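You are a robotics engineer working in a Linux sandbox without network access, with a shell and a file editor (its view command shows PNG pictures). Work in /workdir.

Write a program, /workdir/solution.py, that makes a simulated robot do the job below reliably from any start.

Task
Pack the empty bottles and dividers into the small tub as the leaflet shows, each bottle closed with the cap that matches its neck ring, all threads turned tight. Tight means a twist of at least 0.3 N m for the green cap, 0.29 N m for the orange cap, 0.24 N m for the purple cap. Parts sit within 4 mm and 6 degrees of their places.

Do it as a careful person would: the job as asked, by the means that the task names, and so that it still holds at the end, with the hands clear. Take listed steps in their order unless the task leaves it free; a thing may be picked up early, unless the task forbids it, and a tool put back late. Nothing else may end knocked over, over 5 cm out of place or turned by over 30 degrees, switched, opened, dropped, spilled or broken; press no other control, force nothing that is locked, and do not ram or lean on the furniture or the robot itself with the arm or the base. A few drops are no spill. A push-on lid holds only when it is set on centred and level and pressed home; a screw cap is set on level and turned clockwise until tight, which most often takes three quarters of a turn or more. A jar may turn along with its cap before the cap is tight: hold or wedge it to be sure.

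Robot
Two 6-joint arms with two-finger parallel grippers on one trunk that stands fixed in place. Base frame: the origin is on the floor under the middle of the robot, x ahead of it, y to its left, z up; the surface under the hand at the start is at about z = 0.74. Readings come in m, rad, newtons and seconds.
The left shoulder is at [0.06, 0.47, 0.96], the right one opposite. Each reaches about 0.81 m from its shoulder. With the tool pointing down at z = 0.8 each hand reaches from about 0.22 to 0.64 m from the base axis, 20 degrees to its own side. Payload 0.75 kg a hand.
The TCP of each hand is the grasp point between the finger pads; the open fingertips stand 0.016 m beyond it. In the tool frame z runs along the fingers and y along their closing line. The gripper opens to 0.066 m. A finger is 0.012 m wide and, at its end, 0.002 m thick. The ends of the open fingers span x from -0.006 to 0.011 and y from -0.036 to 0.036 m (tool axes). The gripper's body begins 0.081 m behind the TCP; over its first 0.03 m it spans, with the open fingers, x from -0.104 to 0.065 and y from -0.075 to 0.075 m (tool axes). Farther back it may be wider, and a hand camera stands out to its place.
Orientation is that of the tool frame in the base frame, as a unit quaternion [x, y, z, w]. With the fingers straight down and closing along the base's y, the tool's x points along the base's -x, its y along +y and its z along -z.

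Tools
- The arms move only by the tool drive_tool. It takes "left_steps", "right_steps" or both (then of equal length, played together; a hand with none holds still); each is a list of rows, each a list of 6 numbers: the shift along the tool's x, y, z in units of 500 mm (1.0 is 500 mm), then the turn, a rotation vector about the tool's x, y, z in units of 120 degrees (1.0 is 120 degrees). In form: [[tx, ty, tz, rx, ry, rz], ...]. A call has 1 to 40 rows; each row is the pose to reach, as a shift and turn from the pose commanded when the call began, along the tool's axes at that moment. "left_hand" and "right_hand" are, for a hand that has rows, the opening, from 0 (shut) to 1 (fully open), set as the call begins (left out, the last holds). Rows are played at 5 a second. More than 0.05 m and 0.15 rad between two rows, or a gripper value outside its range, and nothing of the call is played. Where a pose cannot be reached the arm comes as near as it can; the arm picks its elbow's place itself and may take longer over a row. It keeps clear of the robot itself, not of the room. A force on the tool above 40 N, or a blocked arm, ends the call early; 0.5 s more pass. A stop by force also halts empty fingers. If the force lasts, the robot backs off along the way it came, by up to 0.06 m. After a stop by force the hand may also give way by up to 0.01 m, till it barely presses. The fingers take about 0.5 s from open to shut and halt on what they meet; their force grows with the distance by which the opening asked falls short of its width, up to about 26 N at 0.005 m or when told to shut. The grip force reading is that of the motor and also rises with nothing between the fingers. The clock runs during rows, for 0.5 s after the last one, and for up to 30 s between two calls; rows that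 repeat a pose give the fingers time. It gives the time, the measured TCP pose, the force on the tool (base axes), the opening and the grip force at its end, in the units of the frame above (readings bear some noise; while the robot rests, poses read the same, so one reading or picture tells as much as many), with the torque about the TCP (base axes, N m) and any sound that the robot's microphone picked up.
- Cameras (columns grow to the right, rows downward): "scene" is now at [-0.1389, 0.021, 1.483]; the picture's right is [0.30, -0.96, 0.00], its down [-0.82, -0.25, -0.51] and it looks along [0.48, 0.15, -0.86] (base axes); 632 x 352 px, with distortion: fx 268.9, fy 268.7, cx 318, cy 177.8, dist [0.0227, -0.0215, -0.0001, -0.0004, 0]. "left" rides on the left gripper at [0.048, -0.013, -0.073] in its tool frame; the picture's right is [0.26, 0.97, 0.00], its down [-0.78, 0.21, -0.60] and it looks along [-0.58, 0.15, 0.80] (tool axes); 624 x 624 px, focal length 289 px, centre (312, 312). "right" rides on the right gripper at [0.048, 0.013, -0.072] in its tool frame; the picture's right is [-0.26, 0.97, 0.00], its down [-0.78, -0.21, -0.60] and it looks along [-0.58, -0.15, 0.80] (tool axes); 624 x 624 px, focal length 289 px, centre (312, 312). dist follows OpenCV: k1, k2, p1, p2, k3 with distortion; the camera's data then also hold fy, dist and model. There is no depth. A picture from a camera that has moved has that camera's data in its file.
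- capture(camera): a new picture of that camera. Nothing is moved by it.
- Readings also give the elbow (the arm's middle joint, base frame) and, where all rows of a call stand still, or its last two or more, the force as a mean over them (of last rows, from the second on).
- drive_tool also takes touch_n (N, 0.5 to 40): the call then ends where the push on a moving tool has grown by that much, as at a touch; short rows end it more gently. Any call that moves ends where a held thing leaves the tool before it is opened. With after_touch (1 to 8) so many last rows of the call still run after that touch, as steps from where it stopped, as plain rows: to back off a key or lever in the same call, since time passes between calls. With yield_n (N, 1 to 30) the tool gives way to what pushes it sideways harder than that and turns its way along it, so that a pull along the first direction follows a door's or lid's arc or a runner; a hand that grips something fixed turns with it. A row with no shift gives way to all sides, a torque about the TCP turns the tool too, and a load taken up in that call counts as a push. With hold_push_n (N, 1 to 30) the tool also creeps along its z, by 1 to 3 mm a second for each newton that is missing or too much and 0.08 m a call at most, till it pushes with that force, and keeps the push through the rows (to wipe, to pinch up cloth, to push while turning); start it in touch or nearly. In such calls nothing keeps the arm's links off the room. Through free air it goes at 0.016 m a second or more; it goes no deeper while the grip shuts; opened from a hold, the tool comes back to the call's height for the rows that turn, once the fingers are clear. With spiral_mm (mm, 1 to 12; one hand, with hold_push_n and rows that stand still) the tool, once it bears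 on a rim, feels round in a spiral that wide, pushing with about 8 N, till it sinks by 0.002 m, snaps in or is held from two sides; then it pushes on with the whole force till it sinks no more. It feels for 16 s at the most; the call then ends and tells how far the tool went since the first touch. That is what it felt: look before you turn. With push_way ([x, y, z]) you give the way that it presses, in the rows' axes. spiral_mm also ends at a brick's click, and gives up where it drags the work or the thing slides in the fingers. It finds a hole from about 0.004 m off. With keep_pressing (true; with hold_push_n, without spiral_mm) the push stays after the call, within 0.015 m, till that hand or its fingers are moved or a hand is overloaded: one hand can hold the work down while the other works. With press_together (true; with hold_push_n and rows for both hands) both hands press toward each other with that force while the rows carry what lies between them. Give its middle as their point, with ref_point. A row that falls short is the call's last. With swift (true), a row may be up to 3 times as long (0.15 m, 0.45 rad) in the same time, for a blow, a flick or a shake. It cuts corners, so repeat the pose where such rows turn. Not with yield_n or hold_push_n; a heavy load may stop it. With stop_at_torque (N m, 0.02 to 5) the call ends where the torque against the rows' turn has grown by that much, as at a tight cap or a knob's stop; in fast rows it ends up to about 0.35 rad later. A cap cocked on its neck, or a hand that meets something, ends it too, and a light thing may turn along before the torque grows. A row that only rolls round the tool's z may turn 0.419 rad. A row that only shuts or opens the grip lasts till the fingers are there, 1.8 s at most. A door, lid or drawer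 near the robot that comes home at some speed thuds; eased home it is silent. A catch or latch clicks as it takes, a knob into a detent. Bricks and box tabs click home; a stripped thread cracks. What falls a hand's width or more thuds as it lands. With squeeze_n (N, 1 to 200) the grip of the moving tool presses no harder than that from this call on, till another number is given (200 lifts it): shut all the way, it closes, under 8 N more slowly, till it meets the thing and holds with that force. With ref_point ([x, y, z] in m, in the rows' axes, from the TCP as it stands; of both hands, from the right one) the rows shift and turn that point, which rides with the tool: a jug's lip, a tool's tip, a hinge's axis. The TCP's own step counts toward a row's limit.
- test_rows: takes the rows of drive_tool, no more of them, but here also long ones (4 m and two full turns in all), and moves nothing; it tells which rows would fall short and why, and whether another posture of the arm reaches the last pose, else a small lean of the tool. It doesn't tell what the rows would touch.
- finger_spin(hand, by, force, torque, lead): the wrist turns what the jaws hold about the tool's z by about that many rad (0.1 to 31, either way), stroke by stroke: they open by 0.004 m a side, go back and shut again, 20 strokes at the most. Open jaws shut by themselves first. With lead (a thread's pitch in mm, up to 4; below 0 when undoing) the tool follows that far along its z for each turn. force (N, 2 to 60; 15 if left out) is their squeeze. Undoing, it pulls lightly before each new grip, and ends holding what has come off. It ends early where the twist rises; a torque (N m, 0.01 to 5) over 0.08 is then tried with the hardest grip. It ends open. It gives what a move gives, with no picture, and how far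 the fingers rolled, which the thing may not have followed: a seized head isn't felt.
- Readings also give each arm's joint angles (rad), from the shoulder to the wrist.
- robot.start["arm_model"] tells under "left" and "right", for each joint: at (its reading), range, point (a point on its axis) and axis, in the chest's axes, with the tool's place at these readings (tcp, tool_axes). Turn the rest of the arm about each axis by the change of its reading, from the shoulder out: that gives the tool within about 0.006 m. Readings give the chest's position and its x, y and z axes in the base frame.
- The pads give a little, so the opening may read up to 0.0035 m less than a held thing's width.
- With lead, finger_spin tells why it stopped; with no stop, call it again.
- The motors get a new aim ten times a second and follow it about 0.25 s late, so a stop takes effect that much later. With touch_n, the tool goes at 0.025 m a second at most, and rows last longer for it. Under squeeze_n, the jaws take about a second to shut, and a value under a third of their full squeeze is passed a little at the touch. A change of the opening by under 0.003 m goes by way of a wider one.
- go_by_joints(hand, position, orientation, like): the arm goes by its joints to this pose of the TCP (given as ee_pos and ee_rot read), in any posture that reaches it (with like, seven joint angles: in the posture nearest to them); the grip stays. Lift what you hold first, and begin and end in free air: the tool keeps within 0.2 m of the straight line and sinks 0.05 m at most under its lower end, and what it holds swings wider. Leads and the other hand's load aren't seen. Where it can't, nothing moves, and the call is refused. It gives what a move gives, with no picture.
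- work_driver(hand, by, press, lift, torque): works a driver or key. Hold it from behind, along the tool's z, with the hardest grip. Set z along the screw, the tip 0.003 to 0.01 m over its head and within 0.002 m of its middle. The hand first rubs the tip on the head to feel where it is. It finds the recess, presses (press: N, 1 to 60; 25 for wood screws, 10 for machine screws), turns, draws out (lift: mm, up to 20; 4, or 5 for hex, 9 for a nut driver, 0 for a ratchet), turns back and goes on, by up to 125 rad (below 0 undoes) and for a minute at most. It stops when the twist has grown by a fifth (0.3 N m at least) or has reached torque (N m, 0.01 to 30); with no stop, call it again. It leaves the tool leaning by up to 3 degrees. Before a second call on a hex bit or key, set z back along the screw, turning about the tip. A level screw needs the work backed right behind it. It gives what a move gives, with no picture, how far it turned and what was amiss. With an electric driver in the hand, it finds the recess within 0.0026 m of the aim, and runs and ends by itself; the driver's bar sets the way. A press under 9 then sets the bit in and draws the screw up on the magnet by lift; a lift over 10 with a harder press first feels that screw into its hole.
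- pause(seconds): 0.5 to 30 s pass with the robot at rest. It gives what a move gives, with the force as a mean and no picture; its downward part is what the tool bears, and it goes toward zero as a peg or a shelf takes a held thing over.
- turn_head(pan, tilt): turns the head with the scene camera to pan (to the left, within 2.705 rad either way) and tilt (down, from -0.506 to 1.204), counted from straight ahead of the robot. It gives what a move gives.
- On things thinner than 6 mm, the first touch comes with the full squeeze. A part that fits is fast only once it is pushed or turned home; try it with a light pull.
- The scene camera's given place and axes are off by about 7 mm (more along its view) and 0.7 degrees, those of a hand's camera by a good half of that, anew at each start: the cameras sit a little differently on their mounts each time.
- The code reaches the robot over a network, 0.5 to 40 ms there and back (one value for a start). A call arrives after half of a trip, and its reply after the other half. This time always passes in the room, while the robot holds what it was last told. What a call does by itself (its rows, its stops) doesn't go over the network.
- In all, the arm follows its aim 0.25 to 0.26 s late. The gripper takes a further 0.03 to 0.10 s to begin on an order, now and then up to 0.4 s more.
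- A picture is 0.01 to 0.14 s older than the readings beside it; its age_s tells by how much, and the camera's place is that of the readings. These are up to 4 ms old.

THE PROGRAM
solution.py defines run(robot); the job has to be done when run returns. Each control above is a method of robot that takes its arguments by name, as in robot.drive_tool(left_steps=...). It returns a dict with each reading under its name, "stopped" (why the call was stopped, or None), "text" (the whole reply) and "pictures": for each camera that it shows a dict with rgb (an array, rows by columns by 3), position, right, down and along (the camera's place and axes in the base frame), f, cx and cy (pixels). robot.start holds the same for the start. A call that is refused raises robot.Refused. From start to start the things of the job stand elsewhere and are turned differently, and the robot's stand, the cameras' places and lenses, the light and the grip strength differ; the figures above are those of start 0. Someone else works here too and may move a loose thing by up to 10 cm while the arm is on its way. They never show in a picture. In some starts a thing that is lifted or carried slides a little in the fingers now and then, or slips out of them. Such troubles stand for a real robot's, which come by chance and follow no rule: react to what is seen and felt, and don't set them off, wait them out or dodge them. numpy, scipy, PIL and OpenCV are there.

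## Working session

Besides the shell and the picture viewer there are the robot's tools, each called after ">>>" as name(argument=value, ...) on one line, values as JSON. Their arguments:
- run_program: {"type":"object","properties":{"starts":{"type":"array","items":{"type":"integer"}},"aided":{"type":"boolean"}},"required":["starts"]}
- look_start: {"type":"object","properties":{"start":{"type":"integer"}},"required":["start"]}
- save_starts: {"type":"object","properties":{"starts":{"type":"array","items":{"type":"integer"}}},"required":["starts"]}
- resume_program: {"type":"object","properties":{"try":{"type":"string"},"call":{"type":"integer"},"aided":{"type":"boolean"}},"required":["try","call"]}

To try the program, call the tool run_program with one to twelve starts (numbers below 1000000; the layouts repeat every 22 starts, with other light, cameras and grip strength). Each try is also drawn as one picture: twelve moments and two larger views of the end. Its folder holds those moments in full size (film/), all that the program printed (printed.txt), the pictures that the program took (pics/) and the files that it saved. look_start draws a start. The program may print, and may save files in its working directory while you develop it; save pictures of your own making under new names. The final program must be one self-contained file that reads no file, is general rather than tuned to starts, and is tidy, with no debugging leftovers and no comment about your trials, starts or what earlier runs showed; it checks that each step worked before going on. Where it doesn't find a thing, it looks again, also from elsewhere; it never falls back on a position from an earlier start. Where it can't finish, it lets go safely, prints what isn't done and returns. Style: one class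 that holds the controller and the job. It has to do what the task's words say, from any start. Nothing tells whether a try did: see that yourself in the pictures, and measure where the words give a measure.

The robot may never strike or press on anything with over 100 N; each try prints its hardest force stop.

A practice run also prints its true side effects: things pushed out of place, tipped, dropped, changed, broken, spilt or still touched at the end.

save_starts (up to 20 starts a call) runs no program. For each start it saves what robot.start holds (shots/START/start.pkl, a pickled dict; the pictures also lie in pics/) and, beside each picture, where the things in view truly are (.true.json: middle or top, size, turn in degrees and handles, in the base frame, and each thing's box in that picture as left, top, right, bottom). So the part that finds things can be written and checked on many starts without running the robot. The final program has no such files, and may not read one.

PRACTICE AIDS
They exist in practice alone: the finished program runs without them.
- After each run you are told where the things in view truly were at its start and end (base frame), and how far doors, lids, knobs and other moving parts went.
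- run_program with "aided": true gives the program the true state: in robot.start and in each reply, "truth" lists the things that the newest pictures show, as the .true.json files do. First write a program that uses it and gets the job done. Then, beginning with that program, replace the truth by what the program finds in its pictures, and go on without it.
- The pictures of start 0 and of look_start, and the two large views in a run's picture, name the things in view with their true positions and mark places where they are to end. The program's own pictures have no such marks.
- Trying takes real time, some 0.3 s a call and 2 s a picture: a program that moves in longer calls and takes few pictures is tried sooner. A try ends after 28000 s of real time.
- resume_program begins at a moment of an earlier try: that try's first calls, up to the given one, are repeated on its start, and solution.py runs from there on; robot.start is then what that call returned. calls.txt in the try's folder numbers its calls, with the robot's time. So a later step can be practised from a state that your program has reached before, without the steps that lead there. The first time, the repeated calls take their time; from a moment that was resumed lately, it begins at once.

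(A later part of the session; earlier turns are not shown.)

```bash
cd /workdir && ls && wc -l src/* && cat src/a_geometry.py src/b_things.py
```

```text
b2.py
base.py
boxfit.py
build.py
crop.py
e1.py
e10.py
e2.py
e3.py
e4.py
e5.py
e6.py
e7.py
e8.py
e9.py
kin.py
lay.py
lib.py
mont.py
pics
plan_test.py
runs
sfm.py
sfm0.pkl
sfm9.pkl
shots
solution.py
src
start0
tr.py
v
  173 src/a_geometry.py
   66 src/b_things.py
   31 src/k_class.py
  239 src/m_motion.py
  152 src/p_handling.py
  135 src/q_tub.py
   56 src/z_dev.py
  852 total
"""Packs dividers and bottles into the tub in the leaflet's order, then screws the caps on tight."""
import itertools
from types import SimpleNamespace

import cv2
import numpy as np
from scipy import ndimage, sparse
from scipy.sparse import csgraph
from scipy.spatial.transform import Rotation

norm, rad = np.linalg.norm, np.radians
X, Y, Z = np.eye(3)

# ---- The robot ----
SIDE = {'left': 1, 'right': -1}
OTHER = {'left': 'right', 'right': 'left'}
SHOULDER = {hand: np.array([0.06, 0.47 * side, 0.96]) for hand, side in SIDE.items()}
UPPER_ARM, FOREARM, WRIST_TO_TCP = np.array([0.0595, 0, 0.3]), 0.3, 0.1998
JOINT_LOW = np.array([-3.054, -1.815, 0.035, -3.054, -1.8326, -3.054])
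JOINT_HIGH = np.array([3.054, 1.2217, 3.1067, 3.054, 2.199, 3.054])
REACH = 0.583  # farther from the shoulder, the wrist is too near the stretched arm
FULL_OPENING = 0.066


def turn(axis, angle):
    """Poses (4 x 4, batched like angle) that turn about axis 0, 1 or 2."""
    angle = np.asarray(angle, float)
    pose = np.tile(np.eye(4), angle.shape + (1, 1))
    i, j = (axis + 1) % 3, (axis + 2) % 3
    pose[..., i, i] = pose[..., j, j] = np.cos(angle)
    pose[..., j, i] = np.sin(angle)
    pose[..., i, j] = -np.sin(angle)
    return pose


def shift(x=0.0, y=0.0, z=0.0):
    """Poses that shift; the three parts may be arrays."""
    step = np.stack(np.broadcast_arrays(x, y, z), -1)
    pose = np.tile(np.eye(4), step.shape[:-1] + (1, 1))
    pose[..., :3, 3] = step
    return pose


def flat(x, y, yaw, z=0.0):
    """Level poses at a place and heading."""
    return shift(x, y, z) @ turn(2, yaw)


def tool(yaw, pitch=0.0, roll=0.0):
    """Tool attitudes: straight down at pitch 0, else leaning so that the fingers point toward yaw."""
    return turn(2, yaw) @ turn(1, np.pi - np.asarray(pitch)) @ turn(2, roll)


def invert(pose):
    return np.linalg.inv(pose)


def carry(pose, points):
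    """Points (n x 3) moved by one pose or by a batch of poses."""
    return points @ np.swapaxes(pose[..., :3, :3], -1, -2) + pose[..., None, :3, 3]


def twist(step):
    """The pose for a shift and a rotation vector."""
    pose = shift(*step[:3])
    pose[:3, :3] = Rotation.from_rotvec(step[3:]).as_matrix()
    return pose


def untwist(pose):
    return np.concatenate([pose[..., :3, 3], Rotation.from_matrix(pose[..., :3, :3]).as_rotvec()], -1)


def between(start, end, count):
    """Poses along the straight way from start (left out) to end."""
    step = untwist(invert(start) @ end)
    return np.array([start @ twist(step * k / count) for k in range(1, count + 1)])


def wrap(angle, period=2 * np.pi):
    return (angle + period / 2) % period - period / 2


def heading(vector):
    return np.arctan2(vector[..., 1], vector[..., 0])


def grid(*values):
    """All combinations of the values, as one flat array for each."""
    return [axis.ravel() for axis in np.meshgrid(*values, indexing='ij')]


def links(hand, joints):
    """The poses of elbow, wrist and tool."""
    sign, q = -SIDE[hand], np.moveaxis(np.asarray(joints), -1, 0)
    elbow = shift(*SHOULDER[hand]) @ turn(2, sign * q[0]) @ turn(1, q[1]) @ shift(*UPPER_ARM) @ turn(1, q[2])
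    wrist = elbow @ shift(z=FOREARM) @ turn(2, sign * q[3]) @ turn(1, q[4])
    return elbow, wrist, wrist @ turn(2, sign * q[5]) @ shift(z=WRIST_TO_TCP)


def forward(hand, joints):
    return links(hand, joints)[2]


def inverse(hand, pose):
    """Joint angles for both postures of the wrist (first axis), and the wrist's distance from the shoulder."""
    sign = -SIDE[hand]
    wrist = pose[..., :3, 3] - WRIST_TO_TCP * pose[..., :3, 2] - SHOULDER[hand]
    span, upper, kink = norm(wrist, axis=-1), norm(UPPER_ARM), np.arctan2(UPPER_ARM[0], UPPER_ARM[2])
    bend = np.arccos(np.clip((span ** 2 - upper ** 2 - FOREARM ** 2) / (2 * upper * FOREARM), -1, 1))
    waist = heading(wrist)
    shoulder = (np.arctan2(norm(wrist[..., :2], axis=-1), wrist[..., 2]) - kink
                - np.arctan2(FOREARM * np.sin(bend), upper + FOREARM * np.cos(bend)))
    rest = turn(1, -shoulder - bend - kink) @ turn(2, -waist) @ pose
    return np.array([np.stack([sign * waist, shoulder, bend + kink,
                               sign * np.arctan2(flip * rest[..., 1, 2], flip * rest[..., 0, 2]),
                               flip * np.arccos(np.clip(rest[..., 2, 2], -1, 1)),
                               sign * np.arctan2(flip * rest[..., 2, 1], -flip * rest[..., 2, 0])], -1)
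                     for flip in (1, -1)]), span


def nearest_joints(hand, pose, like):
    options = inverse(hand, pose)[0]
    options = np.where(abs(options - like) > np.pi, like + wrap(options - like), options)
    return options[abs(options - like).sum(1).argmin()]


def lag(hand, joints, way):
    """How far the soft joints rest from their command after moving each its way (-1, 0 or 1)."""
    elbow, wrist, tip = links(hand, joints)
    out = turn(2, -SIDE[hand] * joints[0])[:3, 0]
    load = out @ (8.2 * elbow[:3, 3] + 11.4 * wrist[:3, 3] - 19.6 * SHOULDER[hand] + 0.7 * tip[:3, 2])
    droop = 0.7 * np.cross(tip[:3, 2], -Z)
    sag = [0, 3 + 3.1 * load, 6.5, -15 * SIDE[hand] * droop @ elbow[:3, 2], 8 * droop @ wrist[:3, 1], 0]
    friction = [3, 8 + 1.75 * abs(load), 7.5, 3, 5, 3]
    return 0.001 * (np.array(sag) - way * np.array(friction))


def hand_balls(opening):
    """Balls (x, y, z, radius, in the tool frame) that outline the gripper."""
    depth = np.linspace(0.015, -0.069, 9)
    known = [-0.07, -0.055, -0.04, -0.02, 0.0, 0.015]
    back, front, inner, outer = (np.interp(depth, known, values) / 1000 for values in (
        [-19, -27, -23, -14, -6, -2], [19, 28, 22, 14, 11, 7], [9, 8, 6, 4, 1, 0], [28, 29, 27, 19, 10, 2]))
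    fingers = [np.c_[x, side * (opening / 2 + y), depth, 0 * depth] for side in (1, -1)
               for x, y in ((back, inner), (front, inner), (back, outer), (front, outer), ((back + front) / 2, outer))]
    rail = [[0, y, -0.09, 0.015] for y in np.linspace(-0.063, 0.063, 7)]
    cameras = [[x, y, z, size] for y in (-0.012, 0.012)
               for x, z, size in ((0.048, -0.081, 0.013), (-0.085, -0.11, 0.022), (-0.055, -0.115, 0.022))]
    wrist = [[0, 0, z, 0.036] for z in (-0.115, -0.155, -0.2)]
    return np.vstack(fingers + [rail, cameras, wrist])


def block(pose, half, radius=0.0):
    """A solid: a box with its upright edges grown by radius (a cylinder, where it has no width)."""
    return invert(pose), np.array(half, float), radius


def rod(start, end, radius):
    along = (end - start) / norm(end - start)
    pose = shift(*(start + end) / 2) @ turn(2, heading(along)) @ turn(1, np.arccos(np.clip(along[2], -1, 1)))
    return block(pose, [0, 0, norm(end - start) / 2], radius)


def gap(points, solids):
    """The distance from each point to the nearest solid, below zero inside of one."""
    least = np.full(points.shape[:-1], np.inf)
    for to_local, half, radius in solids:
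        x, y, z = np.moveaxis(abs(points @ to_local[:3, :3].T + to_local[:3, 3]) - half, -1, 0)
        side = np.hypot(np.maximum(x, 0), np.maximum(y, 0)) + np.minimum(np.maximum(x, y), 0) - radius
        outside = np.hypot(np.maximum(side, 0), np.maximum(z, 0))
        least = np.minimum(least, outside + np.minimum(np.maximum(side, z), 0))
    return least
# ---- The things ----
TABLE = 0.74
RIM, FLOOR = 0.09, 0.004  # heights on the tub
TUB_HALF = np.array([0.103, 0.0705])
WALL = np.array([0.0975, 0.065])  # middle of the tub's walls
CELL = np.array([0.0665, 0.0335])
RIB = 0.0335
DIVIDER_LENGTH, DIVIDER_HEIGHT = {'long': 0.189, 'short': 0.124}, 0.096
RACK_PITCH, RACK_FLOOR = 0.0355, 0.008
BOTTLE_HALF, BOTTLE_RADIUS = 0.094, 0.028  # a bottle's x runs from its middle to its neck
CAP_RADIUS, CAP_HEIGHT = 0.0155, 0.015
COLUMNS = ('green', 'orange', 'purple')  # the leaflet's order, from one end of the tub to the other
TIGHT = {'green': 0.30, 'orange': 0.29, 'purple': 0.24}
UPRIGHT = turn(1, -np.pi / 2)


def solids_of(thing):
    pose = thing.pose
    if thing.kind == 'tub':
        return [block(pose @ shift(*(side * (WALL + 0.002) * axis), RIM / 2), [*np.where(axis, 0.004, TUB_HALF), RIM / 2])
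                for side in (1, -1) for axis in np.eye(2)]
    if thing.kind == 'divider':
        return [block(pose, [DIVIDER_LENGTH[thing.sort] / 2, 0.003, DIVIDER_HEIGHT / 2])]
    if thing.kind == 'rack':
        return [block(pose @ shift(z=0.012), [0.036, 0.052, 0.012])]
    if thing.kind == 'cap':
        return [block(pose, [0, 0, CAP_HEIGHT / 2], CAP_RADIUS)]
    return [rod(*carry(pose, np.outer(ends, X)), radius)
            for ends, radius in (((-0.094, 0.045), 0.028), ((0.045, 0.06), 0.023), ((0.06, 0.094), 0.015))]


def balls_of(thing):
    """Balls (x, y, z, radius, in its own frame) that outline a thing."""
    if thing.kind == 'divider':
        half = DIVIDER_LENGTH[thing.sort] / 2
        return np.array([[x, 0, z, 0.003] for x in np.linspace(-half, half, 11) for z in (-0.045, 0, 0.045)])
    if thing.kind == 'rack':
        return np.array([[x, y, 0.012, 0.012] for x in np.linspace(-0.026, 0.026, 4) for y in np.linspace(-0.042, 0.042, 5)])
    if thing.kind == 'cap':
        return np.array([[0.009 * np.cos(a), 0.009 * np.sin(a), 0, 0.007] for a in np.arange(6) * np.pi / 3])
    return np.array([[x, 0, 0, 0.028] for x in np.linspace(-0.068, 0.035, 6)] + [[0.06, 0, 0, 0.018], [0.08, 0, 0, 0.015]])


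def placed_balls(thing, pose):
    balls = balls_of(thing)
    return np.c_[carry(pose, balls[:, :3]), balls[:, 3]]


def tub_room(places, balls):
    """For places of the tub (x, y, yaw), the room to the nearest of the balls, seen from above."""
    room, cos, sin = np.full(places.shape[:-1], 1.0), np.cos(places[..., 2]), np.sin(places[..., 2])
    for x, y, _, radius in balls:
        dx, dy = x - places[..., 0], y - places[..., 1]
        a, b = abs(cos * dx + sin * dy) - TUB_HALF[0] - 0.004, abs(cos * dy - sin * dx) - TUB_HALF[1]
        room = np.minimum(room, np.hypot(np.maximum(a, 0), np.maximum(b, 0)) + np.minimum(np.maximum(a, b), 0) - radius)
    return room


def place_of(pose):
    """x, y and yaw of a level pose."""
    return np.array([pose[0, 3], pose[1, 3], heading(pose[:3, 0])])


def above(poses, *heights):
    """Paths (n x steps) that pass each of the poses at these heights over it."""
    return shift(z=np.array(heights)) @ poses[:, None]
```

```bash
cd /workdir && cat src/k_class.py src/m_motion.py
```

```text
class Packer:
    """The controller of both arms, what is known of the table, and the job."""

    def __init__(self, robot):
        self.robot, self.state = robot, robot.start
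        self.random = np.random.default_rng(0)
        self.arm = {hand: SimpleNamespace(offset=np.zeros(6), mount=np.eye(4), load=None, held=None) for hand in SIDE}
        for hand in SIDE:
            self.forget_command(hand)
        self.things, self.tub, self.rack = [], None, None
        self.edge, self.back = 0.3, 0.7  # x of the table's near edge and of the leaflet's foot
        self.capper = self.holder = self.station = None
        self.forward = 1  # the end of the tub that takes the first colour

    def all(self, kind, **wanted):
        return [thing for thing in self.things
                if thing.kind == kind and all(getattr(thing, key) == value for key, value in wanted.items())]

    def solids(self, *skip):
        """The table, the leaflet with all behind it, and the things that no hand holds."""
        fixed = [block(shift(z=TABLE - 0.5), [2, 2, 0.5]),
                 block(shift(self.back, 0, TABLE) @ turn(1, 0.2) @ shift(0.5, 0, 0.15), [0.5, 2, 0.25])]
        return fixed + [solid for thing in self.things for solid in solids_of(thing)
                        if thing.place != 'hand' and not any(thing is other for other in skip)]

    def set_tub(self, pose):
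        """Notes where the tub is; what sits in it goes along."""
        for thing in self.things:
            if thing.place == 'tub':
                thing.pose = pose @ invert(self.tub.pose) @ thing.pose
        self.tub.pose = pose
    # ---- Moving the arms ----

    def read_joints(self, hand):
        return np.delete(self.state[hand + '_joint angles'], 2)

    def joints(self, hand):
        return self.read_joints(hand) + self.arm[hand].offset

    def read_pose(self, hand):
        pose = shift(*self.state[hand + '_ee_pos'])
        pose[:3, :3] = Rotation.from_quat(self.state[hand + '_ee_rot']).as_matrix()
        return pose

    def correction(self, hand, read_joints):
        """What turns a pose as the motors read it into the true one."""
        return forward(hand, read_joints + self.arm[hand].offset) @ invert(forward(hand, read_joints))

    def pose(self, hand):
        return self.correction(hand, self.read_joints(hand)) @ self.read_pose(hand)

    def goal(self, hand):
        return forward(hand, self.arm[hand].aim)

    def width(self, hand):
        return self.state[hand + '_gripper_width']

    def forget_command(self, hand):
        """After a stop the robot goes on from the measured pose."""
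        arm = self.arm[hand]
        arm.command, arm.aim, arm.way, arm.extra = self.read_pose(hand), self.joints(hand), np.zeros(6), np.zeros(6)

    def play(self, hand, poses, opening=None, **options):
        """Sends commanded poses as rows; tells whether they all ran."""
        arm, rows = self.arm[hand], []
        for start, end in zip([arm.command] + list(poses), poses):
            step = untwist(invert(start) @ end)
            rows += list(between(start, end, int(max(norm(step[:3]) / 0.048, norm(step[3:]) / 0.145)) + 1))
        if opening is not None:
            options[hand + '_hand'] = float(np.clip(opening / FULL_OPENING, 0, 1))
        while rows:
            turned = norm(untwist(invert(arm.command) @ np.array(rows[:40]))[:, 3:], axis=1)
            count = int(np.argmax(np.r_[turned, np.pi] > 2.0))
            steps = untwist(invert(arm.command) @ np.array(rows[:count])) / np.repeat([0.5, rad(120)], 3)
            self.state = self.robot.drive_tool(**{hand + '_steps': steps.tolist()}, **options)
            arm.command, rows = rows[count - 1], rows[count:]
            self.trace(hand)  #dev
            if self.state['stopped'] or 'out of reach' in self.state['text']:
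                self.forget_command(hand)
                return False
        return True

    def command_for(self, hand):
        arm = self.arm[hand]
        return forward(hand, arm.aim - arm.offset - lag(hand, arm.aim, arm.way) + arm.extra)

    def follow(self, hand, path, rest=1, **options):
        """Follows true joint angles row by row, leading each joint by its friction."""
        arm, poses = self.arm[hand], []
        arm.aim, arm.way, arm.extra = self.joints(hand), np.zeros(6), np.zeros(6)
        arm.aim += self.wrist_slack(arm.aim, path[0])
        last = arm.aim
        for joints in path:
            moves = abs(joints - last) > 0.0015
            arm.way, last = np.where(moves, np.sign(joints - last), arm.way), np.where(moves, joints, last)
            if not poses:
                poses.append(self.command_for(hand))
            arm.aim = joints
            poses.append(self.command_for(hand))
        return self.play(hand, poses + poses[-1:] * rest, **options)

    @staticmethod
    def wrist_slack(joints, other):
        """The part of the difference that a nearly straight wrist can take up without turning the tool."""
        idle = np.array([0, 0, 0, 1, 0, -1.0])
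        return idle * np.clip(idle @ (other - joints) / 2, -0.05, 0.05) * (abs(joints[4]) < 0.3)

    def glide(self, hand, goal, step=0.02, angle=0.1, **options):
        """Moves the tool along a straight line."""
        start, path = self.pose(hand), [self.joints(hand)]
        way = untwist(invert(start) @ goal)
        for pose in between(start, goal, int(max(norm(way[:3]) / step, norm(way[3:]) / angle)) + 1):
            path.append(nearest_joints(hand, pose, path[-1]))
        return self.follow(hand, path[1:], **options)

    def miss(self, hand, goal=None, focus=(0, 0, 0)):
        """Shift (of the focus, a point in the tool frame) and turn that are left to the goal."""
        goal, pose = self.goal(hand) if goal is None else goal, self.pose(hand)
        return np.r_[(goal - pose)[:3] @ np.r_[focus, 1], untwist(goal @ invert(pose))[3:]]

    def settle(self, hand, tolerance=0.0012, focus=(0, 0, 0), tries=4):
        """Nudges the joints that friction has left off their aim."""
        arm, weight = self.arm[hand], np.array([1, 1, 0.6, 0.08, 0.08, 0.08])
        for _ in range(tries):
            error = self.miss(hand, focus=focus) * weight
            if norm(error) < tolerance or norm(error) > 0.03:
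                break
            effect = np.array([self.miss(hand, forward(hand, arm.aim + step), focus) * weight - error
                               for step in 0.001 * np.eye(6)]).T / 0.001
            change = np.linalg.solve(effect.T @ effect + 0.02 ** 2 * np.eye(6), effect.T @ error)
            matter = abs(change) * norm(effect, axis=0)
            chosen = matter > min(tolerance / 2, 0.9 * matter.max())
            onward = np.sign(change) == arm.way
            arm.extra = np.where(chosen, np.where(onward, arm.extra + change, -0.3 * change), arm.extra)
            arm.way = np.where(chosen, np.sign(change), arm.way)
            self.play(hand, [self.command_for(hand)] * 2)
        return norm(self.miss(hand, focus=focus) * weight)

    def grip(self, hand, opening, **options):
        """Sets the opening and gives the fingers time; returns the width that they come to."""
        self.play(hand, [self.arm[hand].command] * 4, opening, **options)
        return self.width(hand)

    def swing(self, hand, goal, **options):
        """Moves all joints evenly; a way through the straight wrist is left to go_by_joints."""
        arm, start = self.arm[hand], self.joints(hand)
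        if min(abs(start[4]), abs(goal[4])) > 0.2 and start[4] * goal[4] > 0:
            poses = forward(hand, np.linspace(start, goal, 9))
            steps = untwist(invert(poses[:-1]) @ poses[1:])
            count = int(8 * max(norm(steps[:, :3], axis=1).max() / 0.04, norm(steps[:, 3:], axis=1).max() / 0.14)) + 1
            return self.follow(hand, np.linspace(start, goal, count + 1)[1:], **options)
        if options.get('opening') is not None:
            self.grip(hand, options['opening'])
        for arm.aim in np.linspace(start, goal, int(abs(goal - start).max() / 0.9) + 2)[1:]:
            arm.way, arm.extra = np.sign(goal - start) * (abs(goal - start) > 0.002), np.zeros(6)
            command, like = self.command_for(hand), np.insert(arm.aim - arm.offset, 2, 0)
            try:
                self.state = self.robot.go_by_joints(
                    hand=hand, position=command[:3, 3].tolist(), like=like.tolist(),
                    orientation=Rotation.from_matrix(command[:3, :3]).as_quat().tolist())
                arm.command = command
                self.trace(hand, 'joints')  #dev
                if self.state['stopped']:
                    self.forget_command(hand)
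                    return False
            except self.robot.Refused as why:
                self.note('refused', why)  #dev
                if not self.follow(hand, np.linspace(self.joints(hand), arm.aim, 13)[1:]):
                    return False
        return True

    # ---- Planning motions ----

    def arm_solids(self, hand):
        elbow, wrist, tip = links(hand, self.joints(hand))
        return [rod(SHOULDER[hand], elbow[:3, 3], 0.04), rod(elbow[:3, 3], wrist[:3, 3], 0.04),
                block(tip @ shift(z=-0.16), [0, 0, 0.07], 0.04), block(tip @ shift(z=-0.09), [0.03, 0.076, 0.016]),
                block(tip @ shift(-0.022, 0, -0.105), [0.082, 0.025, 0.033]),
                block(tip @ shift(z=-0.055), [0.028, self.width(hand) / 2 + 0.029, 0.02]),
                block(tip @ shift(z=-0.01), [0.016, self.width(hand) / 2 + 0.02, 0.026])]

    def clearance(self, hand, joints, opening, solids, load=None):
        """How near hand, forearm and load come to the solids and to the arm's own foot, for each posture."""
        elbow, wrist, tip = links(hand, joints)
        balls = hand_balls(opening) if load is None else np.vstack([hand_balls(opening), load])
        forearm = carry(elbow, np.outer([0.05, 0.12, 0.19, 0.25], Z))
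        points = np.concatenate([carry(tip, balls[:, :3]), forearm], -2)
        foot = block(shift(*SHOULDER[hand] - 0.1 * Z), [0, 0, 0.17], 0.11)
        return (gap(points, solids + [foot]) - np.r_[balls[:, 3], [0.036] * 4]).min(-1)

    @staticmethod
    def strain(hand, paths):
        """Joints and cost (infinite where out of range) of tool paths (n x steps), for both wrist postures."""
        joints, span = inverse(hand, paths)
        room = np.minimum(joints - JOINT_LOW, JOINT_HIGH - joints).min(-1)
        cost = ((np.maximum(span - 0.545, 0) / 0.02) ** 2 + (np.maximum(0.3 - room, 0) / 0.15) ** 2
                + (np.maximum(0.45 - abs(joints[..., 4]), 0) / 0.15) ** 2)
        cost = np.where((span > REACH) | (room < 0.1) | (abs(joints[..., 4]) < 0.12), np.inf, cost).max(-1)
        if paths.shape[1] > 1:
            cost[abs(np.diff(joints, axis=-2)).max((-1, -2)) > 1.3] = np.inf
        return joints, cost

    def choose(self, hand, paths, cost, opening, solids, load=None, margin=0.002, comfort=0.02, like=None):
        """The best of the tool paths that is in reach and clear, or None."""
        like = self.joints(hand) if like is None else like
        joints, strain = self.strain(hand, paths)
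        total = (strain + cost + 0.15 * abs(joints[:, :, 0] - like).sum(-1)).ravel()
        joints, order, best = joints.reshape((-1,) + joints.shape[2:]), np.argsort(total), None
        order = order[np.isfinite(total[order])]
        for batch in np.split(order, range(40, len(order), 40)):
            if not len(batch) or best and total[batch[0]] > best.cost:
                break
            room = self.clearance(hand, joints[batch], opening, solids, load).min(-1)
            rating = np.where(room < margin, np.inf, total[batch] + 6 * np.maximum(1 - room / comfort, 0) ** 2)
            k = rating.argmin()
            if rating[k] < (best.cost if best else np.inf):
                index = batch[k] % len(paths)
                best = SimpleNamespace(hand=hand, index=index, path=paths[index], joints=joints[batch[k]],
                                       cost=rating[k], room=room[k])
        return best

    def route(self, hand, goal, opening, solids):
        """Waypoints in joint space that keep clear on the way to the goal."""
        start, load = self.joints(hand), self.arm[hand].load

        def rate(route):
            way = np.vstack([np.linspace(a, b, int(abs(b - a).max() / 0.07) + 2) for a, b in zip(route, route[1:])])
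            room = self.clearance(hand, way, opening, solids, load)
            tips = forward(hand, way)[:, :3, 3]
            wanted = np.minimum.reduce([np.full(len(way), 0.03)] + [
                room[end] - 0.002 + 0.2 * norm(tips - tips[end], axis=1) for end in (0, -1)])
            return min((room - wanted).min(), (REACH + 0.012 - inverse(hand, forward(hand, way))[1]).min())

        def raised(joints, angle):
            return np.clip(joints - angle * np.array([0, 1, -0.5, 0, 0, 0]), JOINT_LOW + 0.1, JOINT_HIGH - 0.1)

        routes = [[start, goal]]
        for angle in (0.2, 0.4, 0.7):
            up, over = raised(start, angle), raised(goal, angle)
            routes += [[start, (up + over) / 2, goal], [start, over, goal], [start, up, goal], [start, up, over, goal]]
        for _ in range(60):
            angles = self.random.uniform(0.1, 0.8, 3)
            middle = raised((start + goal) / 2 + self.random.normal(0, 0.35, 6), angles[2])
            routes.append([start, raised(start, angles[0] / 2), middle, raised(goal, angles[1] / 2), goal])
        best, best_rating = None, -np.inf
        for route in routes:
            rating = rate(route)
            if rating > best_rating:
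                best, best_rating = route, rating
            if rating >= 0:
                break
        self.note('route', len(best), round(best_rating, 4)) if best_rating < 0 else 0  #dev
        if best_rating < -0.022:
            raise RuntimeError('there is no clear way for the %s arm' % hand)
        return best[1:]

    def travel(self, hand, goal, opening=None):
        """Goes through free air to these joint angles."""
        for _ in range(3):
            solids = self.solids() + self.arm_solids(OTHER[hand])
            route = self.route(hand, goal, max(self.width(hand), opening or 0), solids)
            if all(self.swing(hand, joints, opening=opening, rest=int(joints is route[-1])) for joints in route):
                if norm(self.miss(hand, forward(hand, goal))[:3]) < 0.02:
                    return
        raise RuntimeError('the %s arm did not get where it should' % hand)

    def park(self, hand):
        pose = shift(0.27, 0.5 * SIDE[hand], 1.04) @ tool(0.35 * SIDE[hand], 0.1)
        if norm(self.miss(hand, pose)[:3]) > 0.03:
            self.travel(hand, inverse(hand, pose)[0][0])
```

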